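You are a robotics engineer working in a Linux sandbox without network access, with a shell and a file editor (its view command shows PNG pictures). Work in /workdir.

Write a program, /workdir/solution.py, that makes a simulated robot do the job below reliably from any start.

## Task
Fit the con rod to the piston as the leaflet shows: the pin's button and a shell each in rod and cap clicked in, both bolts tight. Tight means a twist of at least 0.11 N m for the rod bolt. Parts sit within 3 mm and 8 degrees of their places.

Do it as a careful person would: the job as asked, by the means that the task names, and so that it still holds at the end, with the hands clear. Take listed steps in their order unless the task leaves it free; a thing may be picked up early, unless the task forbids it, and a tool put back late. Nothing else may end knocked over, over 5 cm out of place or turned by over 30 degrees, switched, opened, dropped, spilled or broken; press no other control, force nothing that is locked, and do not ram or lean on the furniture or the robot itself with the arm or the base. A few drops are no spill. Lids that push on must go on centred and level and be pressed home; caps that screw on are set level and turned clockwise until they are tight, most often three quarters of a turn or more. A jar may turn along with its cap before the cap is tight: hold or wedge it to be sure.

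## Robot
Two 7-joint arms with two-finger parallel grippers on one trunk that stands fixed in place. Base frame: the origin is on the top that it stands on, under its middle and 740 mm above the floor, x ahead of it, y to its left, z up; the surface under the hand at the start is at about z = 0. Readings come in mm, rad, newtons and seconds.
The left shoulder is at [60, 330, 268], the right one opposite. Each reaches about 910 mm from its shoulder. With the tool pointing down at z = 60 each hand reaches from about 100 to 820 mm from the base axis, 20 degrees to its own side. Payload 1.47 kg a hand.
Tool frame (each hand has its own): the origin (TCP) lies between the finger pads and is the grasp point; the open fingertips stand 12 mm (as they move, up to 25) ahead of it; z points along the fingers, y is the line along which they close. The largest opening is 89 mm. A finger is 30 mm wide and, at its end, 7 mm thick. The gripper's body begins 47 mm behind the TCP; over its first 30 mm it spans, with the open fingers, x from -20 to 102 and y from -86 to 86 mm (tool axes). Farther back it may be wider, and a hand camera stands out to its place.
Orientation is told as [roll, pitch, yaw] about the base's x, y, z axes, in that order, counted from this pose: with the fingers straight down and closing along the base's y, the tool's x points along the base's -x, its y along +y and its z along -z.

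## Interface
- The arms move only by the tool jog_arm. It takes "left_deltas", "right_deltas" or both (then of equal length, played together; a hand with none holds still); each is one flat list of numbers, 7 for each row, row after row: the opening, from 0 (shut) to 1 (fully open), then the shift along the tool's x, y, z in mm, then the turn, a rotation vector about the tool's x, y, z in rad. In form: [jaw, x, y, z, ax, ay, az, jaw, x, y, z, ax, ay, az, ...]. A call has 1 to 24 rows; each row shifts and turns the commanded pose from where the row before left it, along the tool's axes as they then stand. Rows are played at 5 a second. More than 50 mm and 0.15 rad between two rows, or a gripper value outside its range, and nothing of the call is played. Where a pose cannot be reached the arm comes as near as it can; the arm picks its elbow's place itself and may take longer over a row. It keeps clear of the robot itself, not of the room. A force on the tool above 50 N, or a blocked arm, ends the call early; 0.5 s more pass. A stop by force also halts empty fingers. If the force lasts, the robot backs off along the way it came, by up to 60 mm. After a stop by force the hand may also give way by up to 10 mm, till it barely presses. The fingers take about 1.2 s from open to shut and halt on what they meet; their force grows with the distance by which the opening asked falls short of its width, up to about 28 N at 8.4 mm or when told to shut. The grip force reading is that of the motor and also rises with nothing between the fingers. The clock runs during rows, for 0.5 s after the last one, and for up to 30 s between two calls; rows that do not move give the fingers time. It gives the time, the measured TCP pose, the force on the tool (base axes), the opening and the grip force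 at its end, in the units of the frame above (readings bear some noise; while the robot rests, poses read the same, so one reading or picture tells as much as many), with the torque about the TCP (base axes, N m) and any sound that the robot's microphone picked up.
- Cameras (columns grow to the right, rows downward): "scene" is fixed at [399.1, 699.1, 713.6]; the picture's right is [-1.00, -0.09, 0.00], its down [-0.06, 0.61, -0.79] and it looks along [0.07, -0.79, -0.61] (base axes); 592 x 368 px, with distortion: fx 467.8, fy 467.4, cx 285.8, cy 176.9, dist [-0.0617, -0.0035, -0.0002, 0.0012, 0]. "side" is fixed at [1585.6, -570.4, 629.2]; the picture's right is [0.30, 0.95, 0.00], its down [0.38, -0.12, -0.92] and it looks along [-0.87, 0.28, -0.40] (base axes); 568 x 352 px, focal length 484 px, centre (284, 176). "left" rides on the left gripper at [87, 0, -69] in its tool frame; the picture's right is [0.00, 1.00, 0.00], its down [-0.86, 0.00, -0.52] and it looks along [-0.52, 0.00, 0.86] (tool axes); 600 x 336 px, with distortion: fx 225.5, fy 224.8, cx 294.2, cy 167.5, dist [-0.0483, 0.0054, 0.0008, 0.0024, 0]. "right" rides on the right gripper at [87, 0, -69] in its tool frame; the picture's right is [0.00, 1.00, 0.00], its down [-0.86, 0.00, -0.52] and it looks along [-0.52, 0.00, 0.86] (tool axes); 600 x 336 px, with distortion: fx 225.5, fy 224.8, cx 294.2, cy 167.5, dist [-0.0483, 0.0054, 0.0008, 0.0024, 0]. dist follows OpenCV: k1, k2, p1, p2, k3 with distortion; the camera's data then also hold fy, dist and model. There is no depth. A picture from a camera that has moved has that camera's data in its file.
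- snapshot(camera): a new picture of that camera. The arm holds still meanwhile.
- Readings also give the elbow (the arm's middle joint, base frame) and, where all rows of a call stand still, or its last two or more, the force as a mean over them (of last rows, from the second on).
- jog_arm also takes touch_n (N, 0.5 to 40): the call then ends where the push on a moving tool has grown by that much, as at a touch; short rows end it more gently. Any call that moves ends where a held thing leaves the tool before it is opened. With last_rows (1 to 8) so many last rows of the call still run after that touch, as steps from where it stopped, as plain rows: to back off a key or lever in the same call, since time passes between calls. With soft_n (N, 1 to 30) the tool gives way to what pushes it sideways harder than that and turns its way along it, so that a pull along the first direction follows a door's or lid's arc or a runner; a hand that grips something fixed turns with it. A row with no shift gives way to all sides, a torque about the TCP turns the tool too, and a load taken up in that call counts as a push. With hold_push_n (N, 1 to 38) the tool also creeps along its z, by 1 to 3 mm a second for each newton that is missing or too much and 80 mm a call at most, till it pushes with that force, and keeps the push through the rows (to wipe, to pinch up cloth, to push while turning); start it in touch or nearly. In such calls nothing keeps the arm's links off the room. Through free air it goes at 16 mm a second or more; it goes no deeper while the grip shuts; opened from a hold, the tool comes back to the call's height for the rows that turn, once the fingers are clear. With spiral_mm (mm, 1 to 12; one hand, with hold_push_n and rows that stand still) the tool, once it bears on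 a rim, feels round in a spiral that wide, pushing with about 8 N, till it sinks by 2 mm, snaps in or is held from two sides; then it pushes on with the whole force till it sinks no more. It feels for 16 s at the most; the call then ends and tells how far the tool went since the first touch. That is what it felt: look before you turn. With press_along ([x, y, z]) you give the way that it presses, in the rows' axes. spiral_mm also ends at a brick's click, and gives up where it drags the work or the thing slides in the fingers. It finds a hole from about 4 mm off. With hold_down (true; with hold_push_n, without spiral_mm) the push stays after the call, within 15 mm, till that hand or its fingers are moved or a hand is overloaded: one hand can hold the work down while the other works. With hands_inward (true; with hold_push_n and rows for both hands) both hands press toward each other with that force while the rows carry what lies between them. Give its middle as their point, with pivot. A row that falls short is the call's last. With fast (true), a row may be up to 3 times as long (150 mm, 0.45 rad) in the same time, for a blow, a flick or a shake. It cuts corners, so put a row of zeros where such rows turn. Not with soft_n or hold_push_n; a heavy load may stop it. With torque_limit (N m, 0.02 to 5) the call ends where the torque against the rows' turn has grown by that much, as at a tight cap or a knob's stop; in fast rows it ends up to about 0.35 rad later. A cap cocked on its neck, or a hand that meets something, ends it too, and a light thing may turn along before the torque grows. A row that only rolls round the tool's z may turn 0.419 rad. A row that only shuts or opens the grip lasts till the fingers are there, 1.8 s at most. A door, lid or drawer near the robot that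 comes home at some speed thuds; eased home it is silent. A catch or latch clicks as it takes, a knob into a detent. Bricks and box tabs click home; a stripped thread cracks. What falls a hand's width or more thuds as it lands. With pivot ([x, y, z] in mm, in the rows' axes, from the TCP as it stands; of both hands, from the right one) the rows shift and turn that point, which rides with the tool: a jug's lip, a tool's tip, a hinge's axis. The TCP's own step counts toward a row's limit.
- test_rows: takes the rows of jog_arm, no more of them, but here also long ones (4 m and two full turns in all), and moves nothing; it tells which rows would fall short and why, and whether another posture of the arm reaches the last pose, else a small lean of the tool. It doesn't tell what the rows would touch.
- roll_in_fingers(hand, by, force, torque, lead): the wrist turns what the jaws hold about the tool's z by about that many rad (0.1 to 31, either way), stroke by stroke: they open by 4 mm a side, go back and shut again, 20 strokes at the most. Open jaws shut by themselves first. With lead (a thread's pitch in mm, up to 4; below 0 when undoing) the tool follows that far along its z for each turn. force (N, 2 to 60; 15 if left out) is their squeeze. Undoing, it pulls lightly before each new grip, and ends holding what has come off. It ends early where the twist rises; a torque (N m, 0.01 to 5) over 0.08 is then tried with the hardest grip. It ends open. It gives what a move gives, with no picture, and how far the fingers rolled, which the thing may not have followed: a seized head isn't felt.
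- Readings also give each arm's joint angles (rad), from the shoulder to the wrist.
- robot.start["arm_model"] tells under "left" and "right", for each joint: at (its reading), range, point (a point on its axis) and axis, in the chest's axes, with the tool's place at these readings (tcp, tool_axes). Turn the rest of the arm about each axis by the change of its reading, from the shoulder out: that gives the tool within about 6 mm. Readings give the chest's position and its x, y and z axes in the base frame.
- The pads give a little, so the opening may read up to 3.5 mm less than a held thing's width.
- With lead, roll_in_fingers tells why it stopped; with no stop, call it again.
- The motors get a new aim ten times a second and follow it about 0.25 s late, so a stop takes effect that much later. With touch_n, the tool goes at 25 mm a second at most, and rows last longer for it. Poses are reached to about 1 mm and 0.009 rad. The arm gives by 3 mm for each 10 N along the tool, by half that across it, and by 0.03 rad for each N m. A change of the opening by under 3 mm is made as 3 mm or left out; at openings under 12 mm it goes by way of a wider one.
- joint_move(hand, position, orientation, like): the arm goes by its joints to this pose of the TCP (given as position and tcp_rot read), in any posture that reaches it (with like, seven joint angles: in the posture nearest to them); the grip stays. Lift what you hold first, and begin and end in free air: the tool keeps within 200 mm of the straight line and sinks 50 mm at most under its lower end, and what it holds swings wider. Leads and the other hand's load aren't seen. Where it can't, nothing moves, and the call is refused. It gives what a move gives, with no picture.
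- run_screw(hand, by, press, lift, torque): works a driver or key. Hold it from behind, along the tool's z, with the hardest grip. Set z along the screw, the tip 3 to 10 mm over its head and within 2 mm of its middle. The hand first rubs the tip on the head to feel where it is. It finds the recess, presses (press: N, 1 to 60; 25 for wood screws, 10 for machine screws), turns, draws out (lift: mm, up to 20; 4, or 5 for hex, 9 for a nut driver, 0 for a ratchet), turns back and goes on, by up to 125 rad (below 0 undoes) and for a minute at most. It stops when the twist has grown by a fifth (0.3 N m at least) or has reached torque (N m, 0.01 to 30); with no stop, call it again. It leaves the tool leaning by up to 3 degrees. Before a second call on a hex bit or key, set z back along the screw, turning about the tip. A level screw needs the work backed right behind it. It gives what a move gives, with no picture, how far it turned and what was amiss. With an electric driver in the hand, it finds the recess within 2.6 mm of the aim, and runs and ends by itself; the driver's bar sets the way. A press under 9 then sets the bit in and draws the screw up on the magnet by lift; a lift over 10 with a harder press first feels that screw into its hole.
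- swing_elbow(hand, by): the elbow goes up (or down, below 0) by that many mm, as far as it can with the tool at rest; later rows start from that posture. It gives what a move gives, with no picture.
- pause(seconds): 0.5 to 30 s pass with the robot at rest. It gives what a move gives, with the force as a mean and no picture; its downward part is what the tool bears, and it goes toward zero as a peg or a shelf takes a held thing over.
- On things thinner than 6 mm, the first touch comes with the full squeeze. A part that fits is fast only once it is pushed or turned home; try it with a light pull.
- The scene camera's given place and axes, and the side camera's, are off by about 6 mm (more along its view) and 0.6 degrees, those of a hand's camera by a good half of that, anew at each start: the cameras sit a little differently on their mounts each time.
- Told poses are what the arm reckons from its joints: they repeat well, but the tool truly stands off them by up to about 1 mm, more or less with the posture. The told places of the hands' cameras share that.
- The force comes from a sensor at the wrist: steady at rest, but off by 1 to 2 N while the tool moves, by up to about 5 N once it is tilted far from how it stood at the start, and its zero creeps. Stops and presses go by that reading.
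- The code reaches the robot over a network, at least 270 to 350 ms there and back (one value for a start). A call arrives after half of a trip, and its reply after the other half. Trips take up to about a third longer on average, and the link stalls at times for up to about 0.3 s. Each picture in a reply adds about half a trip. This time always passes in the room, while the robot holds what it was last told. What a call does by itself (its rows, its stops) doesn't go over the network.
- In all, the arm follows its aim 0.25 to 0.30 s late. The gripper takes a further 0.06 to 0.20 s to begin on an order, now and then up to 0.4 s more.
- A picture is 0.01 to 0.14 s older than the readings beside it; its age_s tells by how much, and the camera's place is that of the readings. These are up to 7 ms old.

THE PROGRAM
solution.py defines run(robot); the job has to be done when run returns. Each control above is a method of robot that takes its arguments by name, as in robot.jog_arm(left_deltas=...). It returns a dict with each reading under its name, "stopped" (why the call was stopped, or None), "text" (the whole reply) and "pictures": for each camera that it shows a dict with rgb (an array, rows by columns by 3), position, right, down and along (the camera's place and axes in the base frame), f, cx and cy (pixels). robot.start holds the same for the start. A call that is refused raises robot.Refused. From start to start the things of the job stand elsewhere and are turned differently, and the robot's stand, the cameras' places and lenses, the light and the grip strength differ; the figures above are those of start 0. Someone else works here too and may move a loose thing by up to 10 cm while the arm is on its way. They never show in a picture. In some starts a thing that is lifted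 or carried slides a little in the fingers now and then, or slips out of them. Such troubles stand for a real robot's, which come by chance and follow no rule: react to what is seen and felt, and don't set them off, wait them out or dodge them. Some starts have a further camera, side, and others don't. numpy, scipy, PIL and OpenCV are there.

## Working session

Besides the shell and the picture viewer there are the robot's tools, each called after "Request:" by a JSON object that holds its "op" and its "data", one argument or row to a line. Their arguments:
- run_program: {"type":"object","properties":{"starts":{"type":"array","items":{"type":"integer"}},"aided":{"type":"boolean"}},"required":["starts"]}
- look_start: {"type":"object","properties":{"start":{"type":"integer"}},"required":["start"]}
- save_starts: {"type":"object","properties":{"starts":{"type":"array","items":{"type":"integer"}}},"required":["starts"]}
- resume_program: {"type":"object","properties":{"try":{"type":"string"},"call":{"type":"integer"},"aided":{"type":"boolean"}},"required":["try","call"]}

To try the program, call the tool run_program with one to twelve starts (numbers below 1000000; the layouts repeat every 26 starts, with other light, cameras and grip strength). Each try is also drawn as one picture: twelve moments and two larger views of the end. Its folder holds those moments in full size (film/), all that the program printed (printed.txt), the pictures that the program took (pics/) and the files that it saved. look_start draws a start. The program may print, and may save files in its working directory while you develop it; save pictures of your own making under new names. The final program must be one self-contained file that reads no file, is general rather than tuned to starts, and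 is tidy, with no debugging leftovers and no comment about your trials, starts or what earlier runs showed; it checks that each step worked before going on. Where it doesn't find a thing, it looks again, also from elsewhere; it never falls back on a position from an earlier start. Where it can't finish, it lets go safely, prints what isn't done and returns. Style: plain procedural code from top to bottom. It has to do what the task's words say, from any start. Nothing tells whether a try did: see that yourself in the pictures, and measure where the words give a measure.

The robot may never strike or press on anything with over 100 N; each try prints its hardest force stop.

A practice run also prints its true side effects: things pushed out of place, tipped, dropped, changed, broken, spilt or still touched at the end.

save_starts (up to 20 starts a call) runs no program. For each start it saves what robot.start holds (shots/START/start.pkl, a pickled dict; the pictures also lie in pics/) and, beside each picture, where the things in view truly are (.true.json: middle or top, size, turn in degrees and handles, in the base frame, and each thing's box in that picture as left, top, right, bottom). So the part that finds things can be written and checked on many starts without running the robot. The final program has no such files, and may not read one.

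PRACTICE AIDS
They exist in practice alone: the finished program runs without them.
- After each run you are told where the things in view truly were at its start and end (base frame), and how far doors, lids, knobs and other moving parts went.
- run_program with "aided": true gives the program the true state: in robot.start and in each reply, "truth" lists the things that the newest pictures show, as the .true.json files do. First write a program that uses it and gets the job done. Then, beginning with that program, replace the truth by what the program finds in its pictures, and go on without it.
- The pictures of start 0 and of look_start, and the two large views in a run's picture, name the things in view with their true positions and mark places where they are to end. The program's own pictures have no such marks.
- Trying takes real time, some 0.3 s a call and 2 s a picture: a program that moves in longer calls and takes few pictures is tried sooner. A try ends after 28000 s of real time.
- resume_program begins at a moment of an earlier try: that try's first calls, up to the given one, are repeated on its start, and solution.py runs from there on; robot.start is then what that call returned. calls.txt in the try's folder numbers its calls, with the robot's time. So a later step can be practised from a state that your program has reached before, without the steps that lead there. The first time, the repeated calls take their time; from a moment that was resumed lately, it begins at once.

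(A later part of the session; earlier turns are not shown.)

```bash
cd /workdir && cat src/20_world.py && cat src/70_job.py && cat tools/dry.py
```

```text
# ----------------------------------------------------------------------------------------------
# What the arms must keep clear of. An obstacle is an upright rounded box: (pose, half size, radius).
# ----------------------------------------------------------------------------------------------
S = {}  # everything that is known about the robot and the bench during a run


def block(T, low, high):
    low, high = np.array(low, float), np.array(high, float)
    return T @ frame((low + high) / 2), np.abs(high - low) / 2, 0.0


def drum(T, radius, low, high):
    return T @ shift(z=(low + high) / 2), np.array([0, 0, (high - low) / 2]), float(radius)


BASE, MAST = np.eye(4), shift(-8, 0, 100) @ turn(EY, rad(-13))
FEET = {hand: frame(SHOULDER[hand] * [1, 1, 0]) for hand in HANDS}
ROBOT = {"mast": [drum(BASE, 50, 0, 46), drum(BASE, 36, 46, 84), block(turn(EY, rad(-7)), (-82, -25, 83), (84, 25, 99)),
                  drum(MAST, 22, 0, 900), block(MAST, (-60, -90, 640), (70, 90, 900))],
         **{hand + " pedestal": [drum(foot, 65, 0, 14), drum(foot, 47, 0, 215), block(foot, (-95, -15, 20), (0, 15, 60))]
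            for hand, foot in FEET.items()}}
# The room round its fixed parts that the robot does not let its arms enter.
KEEP_OUT = [block(BASE, (-60, -56, 0), (56, 56, 66)), drum(MAST, 42, 0, 900), block(MAST, (-85, -115, 615), (95, 115, 900))]
KEEP_OUT += [drum(foot, *size) for foot in FEET.values() for size in ((79, 0, 95), (71, 95, 215))]


def bench_obstacles(F):
    """The fixture and what is fixed to the bench with it; F is the fixture's pose."""
    posts = [block(F, (-96, -57, 0), (96, 57, 11))] + [drum(F @ shift(s * 82, t * 43), 7, 0, 18) for s in (-1, 1) for t in (-1, 1)]
    for s in (-1, 1):
        posts += [block(F, (s * 56.5, -16, 0), (s * 71, 16, 171)), block(F, (s * 29.5, -16, 163), (s * 60, 16, 171)),
                  block(F, (s * 34, -16, 171), (s * 72, 16, 185))]
    posts += [drum(F, 50, 0, 22), drum(F, 42, 0, 34), block(F, (-42, -32, 0), (-25, 32, 78)), block(F, (25, -32, 0), (42, 32, 78))]
    piston = [block(F, (-30, -33, 0), (30, 33, 72))]
    holders = [block(F, (164, -94, 0), (196, -66, 21)), block(F, (180, 36, 0), (320, 64, 3)),
               drum(F @ shift(198, 50), 10, 0, 18), drum(F @ shift(250, 50), 9, 0, 36), drum(F @ shift(302, 50), 9, 0, 36),
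               block(F, (-432, 32, 0), (-277, 48, 14))]
    return {"posts": posts, "piston": piston, "holders": holders, "wall": [block(F, (-1500, 535, -10), (1500, 700, 1500)), block(F, (-1500, 515, 500), (1500, 700, 1500))],
            "cartons": [block(F, (355, 360, 0), (900, 535, 75))]}


def distances(points, obstacles):
    """Signed distance from each point (... x 3) to the nearest of the obstacles."""
    flat = points.reshape(-1, 3).astype(np.float32)
    nearest = np.full(len(flat), 200.0, np.float32)
    low, high = flat.min(axis=0), flat.max(axis=0)
    for T, half, radius in obstacles:
        span = np.abs(T[:3, :3]) @ (half + [radius, radius, 0]) + 110
        if np.any(T[:3, 3] - span > high) or np.any(T[:3, 3] + span < low):
            continue
        x, y, z = np.abs(T[:3, :3].T.astype(np.float32) @ (flat - T[:3, 3].astype(np.float32)).T) - half[:, None].astype(np.float32)
        side = np.hypot(np.maximum(x, 0), np.maximum(y, 0)) + np.minimum(np.maximum(x, y), 0) - radius
        nearest = np.minimum(nearest, np.hypot(np.maximum(side, 0), np.maximum(z, 0)) + np.minimum(np.maximum(side, z), 0))
    return nearest.reshape(points.shape[:-1])


def obstacles(skip=()):
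    return [solid for name, solids in S["obstacles"].items() if name not in skip for solid in solids]


def tip(gap):
    """How far the fingertips stand ahead of the TCP at this opening."""
    return -30 + np.sqrt(55.0 ** 2 - (gap / 2 - 8.9) ** 2)


def gripper_balls(gap):
    """Balls (x, y, z, radius) in the tool frame that cover the gripper and its camera."""
    y, z = gap / 2, tip(gap)
    elbow = np.array([np.interp(gap, (0, 24, 89), (39, 49, 73)), np.interp(gap, (0, 24, 89), (-45, -50, -68))])
    joint = np.array([y + 11, z - 46])
    balls = []
    for s in (-1, 1):
        balls += [(x, s * (y + 3.2), z - d, 3.2) for x in (-12, -4, 4, 12) for d in (3, 10, 18, 26, 35)]
        balls += [(x, s * (y + 8), z - d, 4) for x in (-6, 6) for d in (14, 23, 32)]
        balls += [(x, s * joint[0], joint[1], 8) for x in (-8, 8)]
        balls += [(0, s * p[0], p[1], 10) for p in (elbow, (2 * elbow + joint) / 3, (elbow + 2 * joint) / 3)]
        balls += [(x, s * 38, -60, 17) for x in (-5, 15)] + [(4, s * 27, -88, 31), (2, s * 18, -122, 37)]
        balls += [(-44, s * 9, d, 16) for d in (-92, -112)] + [(x, s * 7, d, 15) for x, d in ((88, -88), (96, -79))]
    balls += [(5, s * 12, -70, 26) for s in (-1, 1)]
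    return np.array(balls + [(48, 0, -114, 10), (66, 0, -102, 10), (0, 0, -160, 41)], float)


# Balls that cover the right arm: the link that each rides on, its place there, and its radius.
ARM_BALLS = np.array([(0, 0, 0, -10, 54), (0, 0, 75, 0, 57), (1, 0, 78, 55, 54), (1, 0, 70, 105, 56), (1, 0, 5, 135, 56), (2, 8, 0, 215, 52),
                      (3, 0, 22, 0, 56), (3, 0, -25, 0, 57), (3, 0, -68, 0, 55), (3, -36, -68, 45, 55), (3, -66, -56, 82, 53),
                      (3, -72, 0, 88, 54), (3, -77, 0, 150, 47), (4, 0, 0, -142, 46), (4, 0, -42, -100, 42), (4, 0, -57, -52, 42),
                      (5, 0, -52, 0, 46), (5, 0, 22, 0, 48), (5, -40, 0, 5, 46), (5, -76, 0, 0, 44), (5, -76, 0, 45, 41)], float)
LINK = ARM_BALLS[:, 0]
HAND_BALLS = np.array([(0, s * y, z, r) for s in (-1, 1) for y, z, r in ((22, 0, 24), (32, -60, 33), (20, -110, 39))]
                      + [(0, 0, -160, 41), (-42, 0, -102, 24), (92, 0, -83, 24)], float)


def arm_balls(hand, q):
    """Centres of the balls that cover the arm at joint vectors q, and the tool's rotations and places."""
    Rs, ps = links(hand, q)
    side = np.array([1, MIRROR[hand][0], 1])
    return np.stack([ps[int(b[0])] + Rs[int(b[0])] @ (b[1:4] * side) for b in ARM_BALLS], axis=1), Rs[6], ps[6]


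def whole_arm(hand):
    """Balls that cover an arm as it stands, with its gripper and what that holds."""
    centres, R, p = arm_balls(hand, joints(hand)[None])
    tool = tool_balls(hand)
    return np.concatenate([np.c_[centres[0], ARM_BALLS[:, 4]], np.c_[tool[:, :3] @ R[0].T + p[0], tool[:, 3]]])


def tool_balls(hand):
    """A coarse cover of the gripper as it is, with its load."""
    balls = gripper_balls(reading(hand, "finger_gap"))
    fingers = [(0, s * (reading(hand, "finger_gap") / 2 + 4), z, 19) for s in (-1, 1) for z in (12, -12)]
    return np.concatenate([balls[balls[:, 3] >= 10], fingers, S["held"][hand]["balls"] if hand in S["held"] else np.zeros((0, 4))])


def apart(centres, radii, balls):
    """Least gap between sets of balls (n x m x 3, m) and other balls (k x 4), for each of the n sets."""
    gaps = cdist(centres.reshape(-1, 3), balls[:, :3]) - balls[:, 3]
    return (gaps.min(axis=1).reshape(centres.shape[:2]) - radii).min(axis=1)


def arm_room(hand, q, other=None):
    """Clearance of the links at joint vectors q from the bench, the rest of the robot and each other."""
    centres, R, p = arm_balls(hand, q)
    radii = ARM_BALLS[:, 4]
    room = np.minimum(distances(centres, obstacles([hand + " pedestal"])), centres[:, :, 2]) - radii
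    room[:, LINK == 0] += 30
    allowed = (distances(centres[:, LINK > 1], KEEP_OUT) - radii[LINK > 1]).min(axis=1)
    centres = np.concatenate([centres, p[:, None] + HAND_BALLS[:, :3] @ np.swapaxes(R, 1, 2)], axis=1)
    radii, link = np.r_[radii, HAND_BALLS[:, 3]], np.r_[LINK, [7] * len(HAND_BALLS)]
    outer, inner = np.nonzero(link[:, None] - link >= 3)
    folded = (norm(centres[:, outer] - centres[:, inner], axis=2) - radii[outer] - radii[inner]).min(axis=1) - 10
    room = np.minimum(np.minimum(room.min(axis=1), allowed), folded)
    return room if other is None else np.minimum(room, apart(centres, radii, other) - 12)


def tool_room(poses, balls, skip=(), other=None):
    """Clearance of balls that ride on the tool at these poses: from obstacles, and from the bench top."""
    poses = np.asarray(poses)
    centres = poses[:, None, :3, 3] + balls[:, :3] @ np.swapaxes(poses[:, :3, :3], 1, 2)
    room = (distances(centres, obstacles(skip)) - balls[:, 3]).min(axis=1)
    if other is not None:
        room = np.minimum(room, apart(centres, balls[:, 3], other))
    return room, (centres[:, :, 2] - balls[:, 3]).min(axis=1)


def allowed_room(poses, balls):
    """Clearance of balls that ride on the tool at these poses from the room that the robot keeps them out of."""
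    return (distances(poses[:, None, :3, 3] + balls[:, :3] @ np.swapaxes(poses[:, :3, :3], 1, 2), KEEP_OUT) - balls[:, 3]).min(axis=1)


def reading(hand, name):
    return S["reply"][hand + "_" + name]


def joints(hand):
    return np.array(reading(hand, "joint angles")) * MIRROR[hand]


# ----------------------------------------------------------------------------------------------
# The job
# ----------------------------------------------------------------------------------------------
PIN_SEAT = shift(z=BORE_HEIGHT) @ ALONG_Y


def begin(robot):
    """Takes in the start, sets each hand's camera right on its own fingers, and gives the views so far."""
    S.update({"robot": robot, "reply": robot.start, "obstacles": dict(ROBOT), "unknown height": 270.0, "fitted": {},
              "loose": [], "dropped": set(), "places": {}, "misses": [], "held": {}, "heard": [], "failures": 0, "bumps": 0,
              "jaw": {hand: 1.0 for hand in HANDS},
              "to fit": ["rod", "pin", "button", "dowel", "dowel", "copper shell", "bright shell", "cap", "bolt", "bolt"]})
    pictures = robot.start["pictures"]
    S["aim"] = {hand: pose(hand) for hand in HANDS}
    S["told mount"] = {hand: inv(pose(hand)) @ told_camera(pictures[hand]) for hand in HANDS}
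    S["mount"] = dict(S["told mount"])
    views = [hand_view(name, picture) if name in HANDS else read_picture(picture, told_camera(picture)) for name, picture in pictures.items()]
    for hand in HANDS:
        own = [view for view in views if view.get("hand") == hand]
        glide(hand, moved(pose(hand), max(345 - pose(hand)[2, 3], 0) * EZ), step=40)
        for gap in (45, 14):
            set_gap(hand, gap)
            own.append(look(hand))
        calibrate_on_fingers(own)
        views += own[1:]
    return views


def survey(views):
    """Finds the fixture, the piston, the leaflet and the loose parts."""
    F = rough_fixture(views)[0]
    for height in (430, 480, 530):
        set_fixture(F)
        choose_parking()
        views = views + tour([apply(F, (u, v, 0)) for u in (-330, 0, 330) for v in (-100, 200)], height)
        hand_views = [view for view in views if "hand" in view]
        seen, quality = calibrate_on_fixture(hand_views, rough_fixture(views)[0])
        agrees, F = gap_between(seen, F)[0] < 60 and quality > 0.3, seen
        if agrees:
            break
    else:
        raise Trouble("the fixture was not found")
    set_fixture(F)
    piston = fit(hand_views, SHAPES["piston"], F, freedoms(F[:3, 3], np.eye(3), (0.5, 0.5, 0), (0, 0, 2)), placed(F, PRISMS["fixture"]))[0]
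    S["fitted"] = {"fixture": ("fixture", F), "piston": ("piston", piston)}
    hand_views = [view for view in hand_views if not 30 < view["gap"] < 60]
    leaflet, score = find_leaflet(hand_views)
    if score > 1:
        set_leaflet(leaflet)
    S["unknown height"] = 0.0
    review(hand_views)
    return views


def fit_rod():
    push_home("rod", "rod", in_fixture("fixture", shift(z=SPLIT_HEIGHT)), fingertips((0, 0, -20.2), closing=EY), (4, 10))


def face_bore():
    """Turns the piston round if its open side is hard to get at and the other side is not."""
    here, there = (free_way("pin", fitted("piston") @ G @ PIN_SEAT)["cost"] for G in (np.eye(4), HALF_TURN))
    if there + 2.5 < here:
        turn_round()


def face_back():
    if turned_round():
        turn_round()


def fit_pin():
    push_home("pin", "pin", in_fixture("piston", PIN_SEAT), fingertips((0, 7.5, 31.3), (45, 60, 32, 75, 88)), (8, 12, 16))


def fit_button():
    seat = in_fixture("piston", shift(0, -21.3, BORE_HEIGHT) @ ALONG_Y)
    click_home("button", seat, fingertips((0, 0, 20), (45, 60, 32, 75, 88)), 9)


def fit_dowel(side):
    push_home(f"dowel {side}", "dowel", in_fixture("rod", shift(side * BOLT_SPAN, 0, 2)), fingertips((0, 0, 8)), (4, 10))


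def fit_shell(kind, seat):
    click_home(kind, seat, rolled(fingertips((0, 0, -16.6), closing=EY), (0, 12, -12)), 30)


def fit_copper_shell():
    fit_shell("copper shell", in_fixture("rod", np.eye(4)))


def fit_bright_shell():
    if "bright shell" not in S["fitted"] and (find("cap")["rest"] or free_way("bright shell", in_cap())["cost"] > 4):
        lay_aside(find("cap"))
    fit_shell("bright shell", in_cap)
    del S["fitted"]["bright shell"]
    S["to fit"][S["to fit"].index("cap")] = "lined cap"
    set_loose([{**part, "kind": "lined cap"} if part["kind"] == "cap" else part for part in S["loose"]])


def fit_cap():
    push_home("lined cap", "lined cap", in_fixture("rod", np.eye(4)), fingertips((0, 0, 32.5)), (8, 16))


def bolt_seat(side):
    return in_fixture("lined cap", shift(side * BOLT_SPAN, 0, CAP_HEIGHT))


def set_bolt(side):
    """Puts a bolt into its hole if it is not there, and feels how far it stands out."""
    return press(f"bolt {side}", "bolt", bolt_seat(side), fingertips((0, 0, 13.8)), 4)


def tighten_bolt(side):
    if f"bolt {side}" not in S["fitted"]:
        set_bolt(side)
    tight = tighten(f"bolt {side}", bolt_seat(side))
    if set_bolt(side) > 2 or not tight:
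        raise Trouble("the bolt is not tight yet")


STEPS = [("the rod in the piston", fit_rod), ("getting at the piston's bore", face_bore), ("the pin", fit_pin),
         ("the pin's button", fit_button), ("setting the piston as it stood", face_back),
         ("the first dowel", fit_dowel, -1), ("the second dowel", fit_dowel, 1), ("the shell in the rod", fit_copper_shell),
         ("the shell in the cap", fit_bright_shell), ("the cap on the rod", fit_cap), ("the first bolt", set_bolt, -1),
         ("the second bolt", set_bolt, 1), ("tightening the first bolt", tighten_bolt, -1), ("tightening the second bolt", tighten_bolt, 1)]


def do_step(name, step, *given):
    for failures in range(20):
        S["failures"] = failures
        try:
            return step(*given)
        except Hopeless:
            raise
        except Exception as trouble:
            print(f"{name}: {trouble}; trying again")
    raise Hopeless("it failed too often")


def set_down_here(hand):
    """Lowers what a hand holds until it bears on something, and lets go."""
    line(hand, moved(pose(hand), -pose(hand)[2, 3] * EZ), step=5, touch_n=5)
    let_go(hand, S["held"][hand]["open"])
    line(hand, moved(pose(hand), 60 * EZ), touch_n=8)


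def clear_hands():
    """Puts down what is still held and takes the hands away from the work."""
    for hand in sorted(HANDS, key=lambda hand: hand not in S["held"]):
        for attempt in range(4):
            try:
                if hand in S["held"]:
                    put_down(hand) if attempt < 2 and S["bumps"] < 3 else set_down_here(hand)
                elif attempt:
                    line(hand, pose(hand) @ shift(z=-40), touch_n=8)
                park(hand)
                break
            except Exception as trouble:
                print(f"clearing the {hand} hand: {trouble}")


def run(robot):
    done = 0
    try:
        survey(begin(robot))
        for step in STEPS:
            do_step(*step)
            done += 1
        print("The rod is fitted to the piston.")
    except Exception as trouble:
        print(f"Stopped: {trouble}. Not done:", ", ".join(step[0] for step in STEPS[done:]))
    if "parking" in S:
        clear_hands()
# dry.py RUN [seed] [drop chance]: the whole job with a kinematic stand-in for the robot and perfect perception
exec(open('/workdir/tools/rv.py').read())
import traceback
class Fake:
    class Refused(Exception): pass
    def __init__(s,reply):
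        s.q={h:np.array(reply[h+'_joint angles'])*MIRROR[h] for h in HANDS}; s.gap={h:reply[h+'_finger_gap'] for h in HANDS}; s.n=0; s.width=None; s.low=[]; s.drop=0
    def reply(s,stopped=None,extra=''):
        r=dict(stopped=stopped,text=extra); s.n+=1
        for h in HANDS:
            T=tool_pose(h,s.q[h]); r.update({h+'_position':T[:3,3].tolist(),h+'_tcp_rot':euler(T),h+'_joint angles':(s.q[h]*MIRROR[h]).tolist(),h+'_finger_gap':s.gap[h],h+'_contact_force':[0,0,0]})
        return r
    def pause(s,**k): return s.reply()
    def joint_move(s,hand,position,orientation,like):
        s.q[hand]=np.array(like)*MIRROR[hand]
        if S['held'].get(hand,{}).get('kind') in ROLLING and os.environ.get('HEIGHTS'): out('z%d'%position[2])
        if hand in S['held'] and len(S['held'])==1 and RNG.uniform()<s.drop and S.get('may drop'):
            S['may drop']=False; s.gap[hand]=0; kind=S['held'][hand]['kind']; WORLD.append(scatter(kind,np.array(position),60)); out('DROP',kind,WORLD[-1]['rest'],apply(inv(S['F']),centre(WORLD[-1])).round())
        return s.reply()
    def roll_in_fingers(s,**k): return s.reply('the twist rose to the torque')
    def jog_arm(s,left_deltas=None,right_deltas=None,**k):
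        h='left' if left_deltas else 'right'; rows=np.reshape(left_deltas or right_deltas,(-1,7)); T=tool_pose(h,s.q[h])
        for r in rows:
            if r[0]==0:
                if s.gap[h]>0 and h not in S['held']: s.gap[h]=s.width or 0
            else: s.gap[h]=r[0]*89
            N=T@frame(r[1:4],rot(r[4:]))
            if FLOOR and k.get('touch_n') and (N[:3,3]-FLOOR[0])@FLOOR[1]<0:
                N=moved(N,-((N[:3,3]-FLOOR[0])@FLOOR[1])*FLOOR[1]); s.q[h]=follow(h,s.q[h][None],N)[0][0]; return s.reply('touch','heard: snap')
            T=N; q,ok=follow(h,s.q[h][None],T)
            if not ok[0] or joint_room(q[0])<0 or allowed_room(T[None],gripper_balls(s.gap[h]))[0]<-4: out('JOG SHORT',h,ok,joint_room(q[0]).round(2),T[:3,3].round()); return s.reply()
            s.q[h]=q[0]
        return s.reply(None,'heard: snap')
FLOOR=[]; WORLD=[]
def out(*a): print(' ',*a,flush=True)
def scatter(kind,spot,spread):
    for k in range(1000):
        rests=[i for i,(T,_,r) in enumerate(RESTS[kind]) if apply(T,POINTS[kind])[:,2].min()<3 and r<=1]
        p=lying(kind,RNG.choice(rests),spot+RNG.normal(size=3)*spread,RNG.uniform(0,7)); pts=apply(p['T'],POINTS[kind][:200])
        if distances(pts,obstacles()).min()>2 and apply(inv(S['F']),pts)[:,1].min()>-250: return p
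def look(hand): return dict(tool=pose(hand),hand=hand)
def examine(hand): return look(hand)
def review(views,near=None,radius=0):
    if WORLD: set_loose(S['loose']+WORLD[:]); WORLD.clear()
read_bench=lambda v:v
looks=lambda *a:(1,100,0,0)
_lw=low_way
def low_way(h,o,ax):
    r=_lw(h,o,ax); d=cheapest(o,[h]); out('low',r and ('S' if 'straight' in r else 'J')+str(round(r['cost'],1)),d and round(d['cost'],1)); return r
identify=judge=lambda views,part:part
refresh=lambda v:np.eye(4)
fit=lambda views,m,T,*a,**k:(T,1.0)
def wrap(name,before,after=None):
    f=globals()[name]
    def g(*a,**k):
        before(*a,**k)
        try: return f(*a,**k)
        finally:
            if after: after()
    globals()[name]=g
def setw(w): S['robot'].width=w
def num(hold): return [i for k in HOLDS for i,h in enumerate(HOLDS[k]) if np.allclose(h['part'],hold.get('meant',hold['part'])) and h['fits']==hold['fits'] and h['cost']==hold['cost']][:1]
wrap('take',lambda p,o:(setw(o['hold']['width']),V and out('take',p['kind'],o['hand'],num(o['hold']),round(o['cost'],1))),lambda:setw(None))
wrap('hand_over',lambda g,hold,r:(setw(hold['width']),out('handover',S['held'][g]['kind'],num(hold))),lambda:setw(None))
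wrap('turn_round',lambda:(setw(24),out('turn')),lambda:setw(None)); wrap('lay_aside',lambda p:out('lay aside',p['kind']))
wrap('put_down',lambda h,*a:out('put down',S['held'][h]['kind']))
def _drag(p): out('drag',p['kind'],p['rest'],apply(inv(S['F']),centre(p)).round()); DRAG[:]=[p]
DRAG=[]
wrap('drag_clear',_drag,lambda:WORLD.append(scatter(DRAG[0]['kind'],centre(DRAG[0]),70)))
_settle=settle
def settle(hand,T,point=(0,0,0)):
    fr=sys._getframe(1); L=fr.f_locals
    if fr.f_code.co_name=='press': FLOOR[:]=[L['end'][:3,3],L['there'][:3,2]]; V and out('press',L['kind'],hand,round(L['option']['cost'],1),T[:3,2].round(1))
    if fr.f_code.co_name=='lead_in': FLOOR[:]=[L['tool_at'](L['way'][-1])[:3,3],L['there'][:3,2]]; V and out('place',L['kind'],hand,T[:3,2].round(1))
wrap('press',lambda *a:0,lambda:FLOOR.clear()); wrap('lead_in',lambda *a:0,lambda:FLOOR.clear())
TIMES=[]
_jp=joint_path
def joint_path(*a):
    t=time.time(); r=_jp(*a); TIMES.append((time.time()-t,r is not None)); return r
def dry(run,seed=0,drop=0,first=0,last=99,verbose=False):
    global RNG,V; RNG=np.random.default_rng(seed); V=verbose; t=time.time(); TIMES.clear(); WORLD.clear()
    d=pickle.load(open(f'{rdir(run)}/step0.pkl','rb')); S.clear(); S.update(d['S']); S['robot']=Fake(d['reply']); S['reply']=S['robot'].reply(); S['robot'].drop=drop
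    S.update(failures=0,bumps=0,misses=[],places={}); S['aim']={h:pose(h) for h in HANDS}; S['obstacles'].update(ROBOT); set_fixture(S['F']); 'leaflet' in S['fitted'] and set_leaflet(fitted('leaflet')); choose_parking()
    for k in set(S['to fit']):
        for _ in range(S['to fit'].count(k)-sum(p['kind']==k for p in S['loose'])): set_loose(S['loose']+[scatter(k,np.array([350,0,0]),120)])
    set_loose(S['loose']); print('==',run,seed,S['F'][:2,3].round(),flush=True)
    try:
        for step in STEPS[:last]:
            S['may drop']=True; do_step(*step)
        clear_hands(); print('  OK',end='')
    except (Trouble,Hopeless) as e: print('  FAILED',step[0],e,end=''); pickle.dump({k:v for k,v in S.items() if k!='robot'},open(f'/tmp/fail_{run}.pkl','wb'))
    print(' %.0fs calls %d paths %d failed %d in %.0fs'%(time.time()-t,S['robot'].n,len(TIMES),sum(not ok for _,ok in TIMES),sum(a for a,_ in TIMES)),flush=True)
if __name__=='__main__' and len(sys.argv)>1:
    for run in sys.argv[1].split(','): dry(run,int(os.environ.get('SEED',0)),float(os.environ.get('DROP',0)),last=int(os.environ.get('LAST',99)),verbose=bool(os.environ.get('V')))
```

```bash
cd /workdir && cat src/30_motion.py; sed -n 100,148p src/55_look.py
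```

```text
# ----------------------------------------------------------------------------------------------
# Moving the arms
# ----------------------------------------------------------------------------------------------
FULL_GAP = 89.0
RANDOM = np.random.default_rng(0)


class Trouble(Exception):
    """A step did not work and has to be looked at again."""


class Hopeless(Exception):
    """A step cannot be done."""


def pose(hand):
    return frame(reading(hand, "position"), Rotation.from_euler("xyz", reading(hand, "tcp_rot")).as_matrix() @ DOWN)


def force(hand):
    return np.array(reading(hand, "contact_force"))


def call(name, **given):
    S["reply"] = getattr(S["robot"], name)(**given)
    S["heard"] += [line for line in S["reply"]["text"].splitlines() if line.startswith("heard")]
    for hand, held in list(S["held"].items()):
        if reading(hand, "finger_gap") < held["width"] - 7:
            del S["held"][hand]
            S["aim"][hand] = pose(hand)
            lose(held["kind"], apply(pose(hand) @ held["part"], MIDDLE[held["kind"]]))
            rest(1.0)
            raise Trouble(f"the {held['kind']} has left the fingers")
    return S["reply"]


def lose(kind, place):
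    """Notes that a part has to be looked for around a place, lying any way."""
    S["dropped"].add(kind)
    note_place(kind, place)


def note_place(kind, place):
    """Keeps the places at which parts of a kind have been, the latest first."""
    S["places"][kind] = [place] + [old for old in S["places"].get(kind, []) if norm((old - place)[:2]) > 60]


def rest(seconds=0.5):
    call("pause", seconds=seconds)


def commanded(hand):
    """The pose that the hand was last told, or the measured one if a stop has changed that."""
    aim, now = S["aim"][hand], pose(hand)
    off, askew = gap_between(aim, now)
    return frame(aim[:3, 3] if off < 1.0 else now[:3, 3], aim[:3, :3] if askew < 0.011 else now[:3, :3])


def rows_between(hand, A, B, step, twist=0.12):
    distance, angle = gap_between(A, B)
    count = max(1, int(np.ceil(max(distance / step, angle / twist))))
    stations = [blend(A, B, s) for s in np.linspace(0, 1, count + 1)]
    steps = [inv(a) @ b for a, b in zip(stations, stations[1:])]
    return [np.r_[S["jaw"][hand], D[:3, 3], rotvec(D[:3, :3])] for D in steps]


def play(hand, rows, **options):
    """Plays rows and tells why they stopped, or None."""
    for first in range(0, len(rows), 24):
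        stopped = call("jog_arm", **{hand + "_deltas": np.ravel(rows[first:first + 24]).tolist()}, **options)["stopped"]
        if stopped:
            S["aim"][hand] = pose(hand)
            return stopped.split(";")[0]
    return None


def line(hand, *poses, step=20.0, **options):
    """Leads the tool straight through the poses and tells why it stopped, or None."""
    path = [commanded(hand), *poses]
    S["aim"][hand] = poses[-1]
    return play(hand, [row for A, B in zip(path, path[1:]) for row in rows_between(hand, A, B, step)], **options)


def glide(hand, *poses, step=20.0, **options):
    """A straight move through free air, which has to arrive."""
    stopped = line(hand, *poses, step=step, **options)
    if not stopped and gap_between(pose(hand), poses[-1])[0] > 1.5:
        stopped = line(hand, poses[-1], step=step, **options)
    if stopped or gap_between(pose(hand), poses[-1])[0] > 4:
        raise Trouble(f"the {hand} hand did not arrive ({stopped})")


def settle(hand, T, point=(0, 0, 0)):
    """Trims the hand's place until a point that rides on it stands where the pose T puts it."""
    for _ in range(2):
        error = apply(T, point) - apply(pose(hand), point)
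        if not 0.35 < norm(error) < 4:
            return
        play(hand, [np.r_[S["jaw"][hand], error @ T[:3, :3], 0, 0, 0]])


def set_gap(hand, gap):
    """Drives the fingers to an opening and gives the opening that they came to."""
    S["jaw"][hand] = float(np.clip(gap / FULL_GAP, 0, 1))
    play(hand, [np.r_[S["jaw"][hand], np.zeros(6)]] * 2)
    return reading(hand, "finger_gap")


def dense(poses, step, twist):
    found = [poses[0]]
    for A, B in zip(poses, poses[1:]):
        distance, angle = gap_between(A, B)
        count = max(1, int(np.ceil(max(distance / step, angle / twist))))
        found += [blend(A, B, s) for s in np.linspace(0, 1, count + 1)[1:]]
    return found


def travel(q, goal):
    """A measure of the joints' way from postures to a goal."""
    return np.abs(q - goal) @ [1, 1, 1, 1, 0.7, 0.8, 0.3]


def course(hand, poses, start=None, other=None, toward=None):
    """Costs and postures at the first pose from which the arm can lead the tool through all of them, best first.

    Ways with a part in the hand count most: the way here if it has one, or the way on toward a posture.
    From a given start, the arm may use up some of its margins."""
    other = S["parked"][OTHER[hand]] if other is None else other
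    first = q = postures(hand, poses[0], 72) if start is None else start[None]
    cost = np.zeros(len(q))
    for T in dense(poses, 45, 0.25):
        if not len(q):
            break
        q, arrived = follow(hand, q, T)
        room, free = arm_room(hand, q, other), joint_room(q)
        strain = (2 * np.maximum(1 - room / 40, 0) ** 2 + 2 * np.maximum(1 - room / 14, 0) ** 2 + 2 * np.maximum(1 - free / 0.45, 0) ** 2
                  + 3 * np.maximum(1.0 - q[:, 3], 0) + 3 * np.maximum(0.35 - np.abs(np.sin(q[:, 5])), 0)
                  + np.maximum(480 - links(hand, q)[1][3][:, 2], 0) / 120 + np.maximum(np.abs(q[:, [0, 2]]) - 1.6, 0).sum(axis=1))
        good = arrived & (room > 0) & (free > 0.1) if start is None else arrived & (room > -12) & (free > 0.02)
        first, q, cost = first[good], q[good], np.maximum(cost, strain)[good]
    cost += (0.15 if hand in S["held"] else 0.04) * travel(first, joints(hand)) + (0 if toward is None else 0.15 * travel(first, toward))
    cost += max((SHOULDER[hand][1] - poses[0][1, 3]) / SHOULDER[hand][1] - 1, 0)
    order = np.argsort(cost)
    return cost[order], first[order]


def joint_path(hand, goal, leeway, margin):
    """Joint vectors that lead from where the arm stands to the goal with a margin of room round it, or None.

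    The tool rises by no more than the leeway above the higher end, and keeps well over the bench if that is small.
    The elbow stays high, since the robot takes another posture than the one asked if that is low."""
    other, balls = whole_arm(OTHER[hand]), tool_balls(hand)

    def rooms(q):
        Rs, ps = links(hand, q)
        poses = np.tile(np.eye(4), (len(q), 1, 1))
        poses[:, :3, :3], poses[:, :3, 3] = Rs[6], ps[6]
        room, height = tool_room(poses, balls, other=other)
        ease = np.minimum(100 * joint_room(q), (ps[3][:, 2] - 300) / 8)
        return np.c_[arm_room(hand, q, other), ease, allowed_room(poses, balls) + 12], np.minimum(room, height - S["unknown height"]), ps[6]

    ends = np.array([joints(hand), goal])
    arm_ends, tool_ends, places = rooms(ends)
    edge = min(apply(inv(S["F"]), places)[:, 1].min() - 25, -100 - leeway / 2)

    def reach(a, b):
        """The share of the way from a to b that is free."""
        shares = np.linspace(0, 1, int(np.abs(b - a).max() / 0.035) + 2)
        q = a + shares[:, None] * (b - a)
        arm, tool, place = rooms(q)
        away = np.abs(q[:, None] - ends)[..., None]
        least = np.minimum(arm_ends + 100 * away[:, :, :4].max(axis=2), np.maximum(arm_ends, 0) + 15 * away.max(axis=2))
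        bad = np.any(arm < np.minimum(least.min(axis=1) - 1, margin), axis=1)
        bad |= tool < np.minimum((tool_ends - 2 + 0.2 * cdist(place, places)).min(axis=1), 1.6 * margin)
        bad |= (place[:, 2] > places[:, 2].max() + leeway) | (apply(inv(S["F"]), place)[:, 1] < edge)
        return shares[max(bad.argmax() - 3, 0)] if bad.any() else 1.0

    trees = [[[q]] for q in ends]
    for tree in trees:
        for _ in range(4):
            q = tree[-1][-1]
            raised, arrived = follow(hand, q[None], moved(tool_pose(hand, q), 60 * EZ))
            if arrived[0] and joint_room(raised[0]) > 0.03 and reach(q, raised[0]) == 1:
                tree.append(tree[-1] + [raised[0]])
    path = next((a + b[::-1] for a in trees[0] for b in trees[1] if reach(a[-1], b[-1]) == 1), None)
    for attempt in range(500):
        if path:
            break
        aim = ends[0] + RANDOM.uniform() * (ends[1] - ends[0]) + RANDOM.normal(size=7) * (0.5 + attempt / 200)
        aim, grown = np.clip(aim, Q_LOW + 0.25, Q_HIGH - 0.25), {}
        for side in (attempt % 2, 1 - attempt % 2):
            branch = min(trees[side], key=lambda b: norm(b[-1] - aim))
            share = reach(branch[-1], aim)
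            if share == 0:
                break
            aim = branch[-1] + share * (aim - branch[-1])
            grown[side] = branch + [aim]
            trees[side].append(grown[side])
        if len(grown) == 2 and share == 1:
            path = grown[0] + grown[1][-2::-1]
    short = path and [path[0]]
    while path and len(path) > 1:
        path = path[next(i for i in range(len(path) - 1, 0, -1) if i == 1 or reach(path[0], path[i]) == 1):]
        short.append(path[0])
    return lowered(hand, short, reach) if short and hand in S["held"] else short


def lowered(hand, path, reach):
    """A path with its middle brought down to the level of its lower end where that is free, so that a part is carried low."""
    nodes = [path[0]]
    for a, b in zip(path, path[1:]):
        nodes += list(np.linspace(a, b, int(gap_between(tool_pose(hand, a), tool_pose(hand, b))[0] / 170) + 2)[1:])
    level = min(tool_pose(hand, q)[2, 3] for q in (path[0], path[-1]))
    for i in list(range(1, len(nodes) - 1)) * 5:
        T = tool_pose(hand, nodes[i])
        q, arrived = follow(hand, nodes[i][None], moved(T, -40 * EZ))
        if T[2, 3] > level + 25 and arrived[0] and reach(nodes[i - 1], q[0]) == 1 and reach(q[0], nodes[i + 1]) == 1:
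            nodes[i] = q[0]
    return nodes


def euler(T):
    R = T[:3, :3] @ DOWN
    yaw = np.arctan2(R[1, 0], R[0, 0])
    R = rot(-yaw * EZ) @ R
    return [float(a) for a in (np.arctan2(-R[1, 2], R[1, 1]), np.arctan2(-R[2, 0], R[0, 0]), yaw)]


def joint_move(hand, q):
    S["aim"][hand] = T = tool_pose(hand, q)
    return call("joint_move", hand=hand, position=T[:3, 3].tolist(), orientation=euler(T), like=(q * MIRROR[hand]).tolist())["stopped"]


def swing(hand, a, b):
    """One straight stretch in joint space, in pieces that the robot takes as they are. An arm that is stopped backs off."""
    if np.max(np.abs(b - a) * [1, 1, 1, 1, 1, 1, 0.5]) < 0.7:
        try:
            stopped = joint_move(hand, b)
            if stopped:
                S["bumps"] += "force" in stopped or "blocked" in stopped
                joint_move(hand, a)
                raise (Trouble if S["bumps"] < 3 else Hopeless)(f"the {hand} arm was stopped on its way")
            return norm(np.subtract(*arm_balls(hand, np.array([joints(hand), b]))[0]), axis=1).max() < 50 and np.abs(joints(hand) - b).max() < 0.6
        except S["robot"].Refused:
            if np.abs(b - a).max() < 0.12:
                return False
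    return swing(hand, a, (a + b) / 2) and swing(hand, (a + b) / 2, b)


def back_out(hand):
    """Moves a hand that finds no way on by a short straight step to where it has more room."""
    here, balls, found = pose(hand), tool_balls(hand), []
    for way in (EZ, -here[:3, 2], EX, -EX, EY, -EY):
        poses = dense([here, moved(here, 50 * way)], 10, 0.1)
        room, cost = np.minimum(*tool_room(poses, balls)), course(hand, [here, poses[-1]], joints(hand))[0]
        if len(cost) and room.min() > min(room[0] - 2, 5):
            found.append((cost[0] - min(room[-1], 60) / 20 - way[2], poses[-1]))
    if found:
        line(hand, min(found, key=lambda entry: entry[0])[1], step=5, touch_n=6)


def go(hand, choices):
    """Takes the arm through free air to the first of these postures that it finds a way to."""
    for leeway, margin in ((130, 22), (260, 22), (2000, 22), (2000, 11))[0 if hand in S["held"] else 2:]:
        for goal in choices[:12:3]:
            path = joint_path(hand, goal, leeway, margin)
            if path and all(swing(hand, a, b) for a, b in zip(path, path[1:]) if np.abs(b - a).max() > 0.004):
                return
    back_out(hand)
    raise Trouble(f"the {hand} arm found no way")


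def arm_cover(hand, q):
    """Balls that cover an arm and its open gripper in a posture."""
    centres, R, p = arm_balls(hand, q[None])
    tool = np.array([(0, s * 45, -25, 50) for s in (-1, 1)] + [(0, 0, -110, 65), (90, 0, -83, 28)], float)
    return np.concatenate([np.c_[centres[0], ARM_BALLS[:, 4]], np.c_[tool[:, :3] @ R[0].T + p[0], tool[:, 3]]])


def choose_parking():
    """For each arm a posture in which it keeps out of the other's way."""
    S["parked"] = {hand: arm_cover(hand, joints(hand))[:2] for hand in HANDS}
    S["parking"] = {}
    busy = np.array([S["F"][:2, 3], (300, 0)])
    for hand in HANDS:
        found = []
        for angle in rad(np.arange(-150, 151, 30)):
            T = frame(SHOULDER[hand] + 260 * heading(angle) + 170 * EZ, rot(angle * EZ) @ DOWN)
            if tool_room([T], gripper_balls(FULL_GAP))[0][0] > 30:
                cost, q = course(hand, [T])
                found += [(c + 4 * np.exp(-cdist(arm_cover(hand, p)[5:, :2], busy) / 250).mean(axis=0).sum(), p) for c, p in zip(cost[:8], q)]
        S["parking"][hand] = np.array([p for _, p in sorted(found, key=lambda entry: entry[0])])
    S["parked"] = {hand: arm_cover(hand, S["parking"][hand][0]) for hand in HANDS}


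def park(hand):
    if np.abs(joints(hand) - S["parking"][hand][0]).max() > 0.3:
        go(hand, S["parking"][hand])


def take_up(option):
    """Brings a hand to the first pose of an option, with the other arm out of the way."""
    hand = option["hand"]
    if OTHER[hand] not in S["held"]:
        park(OTHER[hand])
    if "straight" in option:
        glide(hand, *option["straight"], step=8, touch_n=8)
    else:
        go(hand, option["postures"])
    return hand
    away = [cv2.distanceTransform((~colours(view)[0]).astype(np.uint8), cv2.DIST_L2, 3) for view in views]
    return best_place([(view, [np.exp(-(np.minimum(d, 30) / 6) ** 2) - 0.35]) for view, d in zip(views, away)], marks, rad(np.arange(0, 360, 2)))


def view_options(target, distance, slants=(0, 25, 45), azimuths=np.arange(0, 360, 45)):
    """Tool poses from which a hand's camera looks at a point."""
    found = []
    for slant in rad(slants):
        for azimuth in rad(azimuths):
            ahead = np.sin(slant) * heading(azimuth) - np.cos(slant) * EZ
            down = np.cos(slant) * heading(azimuth) + np.sin(slant) * EZ
            for side in SIDES if slant else (1,):
                T = frame(target - distance * ahead, axes(ahead, side * down)) @ inv(S["told mount"]["right"])
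                room, height = tool_room([T], gripper_balls(FULL_GAP))
                if min(room[0] - 15, height[0] - S["unknown height"] - 15) > 0:
                    found.append({"poses": [T], "cost": 2.5 * abs(slant - rad(slants[0])) + max(1 - room[0] / 60, 0)})
    return found


def view_from(option):
    hand = take_up(option)
    if hand in S["held"]:
        return examine(hand)
    if reading(hand, "finger_gap") < FULL_GAP - 4:
        set_gap(hand, FULL_GAP)
    return look(hand)


def tour(targets, height):
    """Views of these points from above, as far as they can be reached."""
    hands = list(S["held"]) or HANDS
    options = [cheapest(view_options(target, height) + view_options(target, height + 120, (40, 55)), hands) for target in targets]
    views = []
    for option in sorted(filter(None, options), key=lambda o: o["hand"]):
        try:
            views.append(view_from(cheapest([option], [option["hand"]]) or option))
        except Trouble as trouble:
            print("a view is left out:", trouble)
    return views


def set_fixture(F):
    S["F"] = F
    S["obstacles"].update(bench_obstacles(F))


def set_leaflet(T):
    S["fitted"]["leaflet"] = ("leaflet", T)
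    S["obstacles"]["leaflet"] = [block(T @ shift(y=-96) @ turn(EX, rad(60)), (-214, -3, -60), (214, 310, 4)), block(T, (-214, 0, 0), (214, 100, 130))]
```

```bash
cd /workdir && ls runs | tail -30; ls runs/037_start11 runs/037_start11/film; cat tools/rv.py; sed -n 1,99p src/55_look.py
```

```text
040_start10
040_start12
040_start3
040_start4
040_start6
040_start8
040_start9
041_start14
041_start17
041_start2
041_start3
041_start8
041_start9
042_start1
042_start16
042_start20
042_start21
042_start25
042_start4
042_start6
042_start7
043_start1
043_start11
043_start18
043_start21
043_start24
043_start25
043_start5
044_start18
045_start18
runs/037_start11:
calls.txt
dbg
end.pkl
film
film.png
jm.txt
log.txt
pics
printed.txt
solution.py
step0.pkl
step1.pkl
step10.pkl
step11.pkl
step12.pkl
step13.pkl
step2.pkl
step3.pkl
step4.pkl
step5.pkl
step6.pkl
step7.pkl
step8.pkl
step9.pkl
views

runs/037_start11/film:
00_0s.png
01_37s.png
02_75s.png
03_162s.png
04_237s.png
05_333s.png
06_459s.png
07_637s.png
08_828s.png
09_1026s.png
10_1233s.png
11_1429s.png
import pickle,json,sys,os,glob,time
exec(open('/workdir/tools/lib.py').read().replace('[1-5]*','[1-7]*'))
def rdir(run): return f"/workdir/runs/{run}" if os.path.isdir(f"/workdir/runs/{run}") else sorted(glob.glob(f"/workdir/runs/{run}*"))[0]
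def rv(run,n,state=True):
    d=pickle.load(open(f'{rdir(run)}/views/{n:03d}.pkl','rb')); m=d['view']; rgb=cv2.imdecode(m['rgb'],1)
    if state: S.clear(); S.update(d['S']); S['reply']=d['reply']; S.setdefault('misses',[])
    v=read_picture(dict(rgb=rgb,f=m['focal'][0],fy=m['focal'][1],cx=m['centre'][0],cy=m['centre'][1],dist=m['dist']),m['camera'])
    return {**m,**v,'truth':d['truth']}
def old(run,name,gap):
    r=rdir(run); d=pickle.load(open(r+'/end.pkl','rb')); S.update(d['S']); S['reply']=d['reply']
    p=json.load(open(f'{r}/pics/{name}.json')); p['rgb']=cv2.imread(f'{r}/pics/{name}.png')[:,:,::-1]; h=name.split('_')[1]
    tool=told_camera(p)@inv(S['told mount'][h]); v=read_picture(p,tool@S['mount'][h])
    v.update(hand=h,tool=tool,gap=gap,gripper=placed(tool,finger_prisms(gap)+knuckle_prisms(gap)),arms=np.zeros((0,4))); return v


# ----------------------------------------------------------------------------------------------
# Taking pictures and finding the fixture
# ----------------------------------------------------------------------------------------------
BENCH_LOW, BENCH_HIGH = np.array([-660.0, -248.0]), np.array([600.0, 500.0])  # in the fixture's frame


def told_camera(picture):
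    return frame(picture["position"], axes(picture["along"], picture["down"]))


def gripper_prisms(hand):
    gap = reading(hand, "finger_gap")
    return placed(pose(hand), finger_prisms(gap) + knuckle_prisms(gap))


def hand_view(hand, picture):
    view = read_picture(picture, pose(hand) @ S["mount"][hand])
    gap = reading(hand, "finger_gap")
    gripper = gripper_prisms(hand) + (gripper_prisms(OTHER[hand]) if gap_between(*map(pose, HANDS))[0] < 200 else [])
    view.update(hand=hand, tool=pose(hand), gap=gap, gripper=gripper, arms=np.concatenate([whole_arm(OTHER[hand]), whole_arm(hand)[np.flatnonzero(LINK < 5)]]))
    return view


def look(hand):
    return hand_view(hand, S["robot"].snapshot(camera=hand)["pictures"][hand])


def mount_ways(view, shifts, turns):
    return freedoms(view["camera"][:3, 3], view["tool"][:3, :3], (shifts,) * 3, (turns,) * 3)


def finger_sight(view, ways):
    return view, shape(finger_prisms(view["gap"]), 0.8), view["tool"], ways, placed(view["tool"], knuckle_prisms(view["gap"]))


def correct_mount(views, move):
    """Corrects a hand's camera by the move that its first view took for the things that it shows."""
    view = views[0]
    S["mount"][view["hand"]] = mount = inv(displaced(view["tool"], move)) @ view["camera"]
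    for view in views:
        view["camera"] = view["tool"] @ mount


def calibrate_on_fingers(views):
    """Finds how a hand's camera sits on its mount from pictures of the hand's own fingers."""
    sights = [finger_sight(view, mount_ways(view, 4, 0.4)) for view in views]
    amount, _ = max((align(sights, True) for _ in range(5)), key=lambda found: found[1])
    correct_mount(views, amount @ sights[0][3])


def calibrate_on_fixture(views, F):
    """Fits the fixture's pose and both cameras' mounts together, and tells how well they fit."""
    for search in (True, False, False):
        if search:
            F = fit(views, SHAPES["fixture"], F, freedoms(F[:3, 3], np.eye(3), (6, 6, 0), (0, 0, 1.5)), placed(F, PRISMS["piston"]))[0]
        own = np.zeros((15, 6))
        own[12:] = freedoms(F[:3, 3], np.eye(3), (3, 3, 0), (0, 0, 0.5))
        sights, firsts = [], {}
        for view in views:
            ways = np.zeros((15, 6))
            ways[6 * HANDS.index(view["hand"]):][:6] = mount_ways(view, 1.5, 0.4)
            firsts.setdefault(view["hand"], ways)
            sights += [finger_sight(view, ways), (view, SHAPES["fixture"], F, ways + own, view["gripper"] + placed(F, PRISMS["piston"]))]
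        amount, quality = align(sights, False)
        F = displaced(F, amount @ own)
        for hand, ways in firsts.items():
            correct_mount([view for view in views if view["hand"] == hand], amount @ ways)
    return F, quality


def colours(view):
    """Where a picture is blue, and how green and how bright it is (as logarithms)."""
    r, g, b = np.moveaxis(cv2.GaussianBlur(view["rgb"], (0, 0), 0.7) + 4, 2, 0)
    return (b > 1.1 * g + 2) & (g > 1.08 * r + 3), np.log(g / r), np.log(r + g + b)


def best_place(evidence, marks, angles):
    """The pose on the bench at which the marks (x, y, z, layer) gather the most evidence, and how much.

    Evidence is a list of views, each with its layers: pictures of what speaks for a mark and against it."""
    step, pad, size = 6.0, 75, (150, 290)
    grid = np.stack(np.meshgrid(np.arange(-pad, size[0] + pad), np.arange(-pad, size[1] + pad) - size[1] // 2, indexing="ij"), axis=2) * step
    votes = {(z, layer): sum(sample(layers[layer], project(view, np.dstack([grid, np.full(grid.shape[:2], z)]))) for view, layers in evidence)
             for z, layer in {mark[2:] for mark in marks}}
    found = []
    for angle in angles:
        cells = pad + np.round(apply(turn(EZ, angle), np.array(marks)[:, :3]) / step).astype(int)
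        score = sum(votes[mark[2:]][i:i + size[0], j:j + size[1]] for mark, (i, j, _) in zip(marks, cells))
        i, j = np.unravel_index(score.argmax(), score.shape)
        found.append((shift(*grid[pad + i, pad + j]) @ turn(EZ, angle), score[i, j] / len(marks)))
    return max(found, key=lambda entry: entry[1])


def rough_fixture(views):
    """The fixture's pose from where the pictures show the blue of its posts and holders."""
    marks = [(s * x, 0, z, 0) for s in SIDES for x, z in ((64, 60), (64, 100), (64, 140), (64, 175), (45, 175))]
    marks += [(0, s * 48, 15, 0) for s in SIDES] + [(x, 45, 5, 0) for x in (190, 250, 310, -420, -355, -290)]
```

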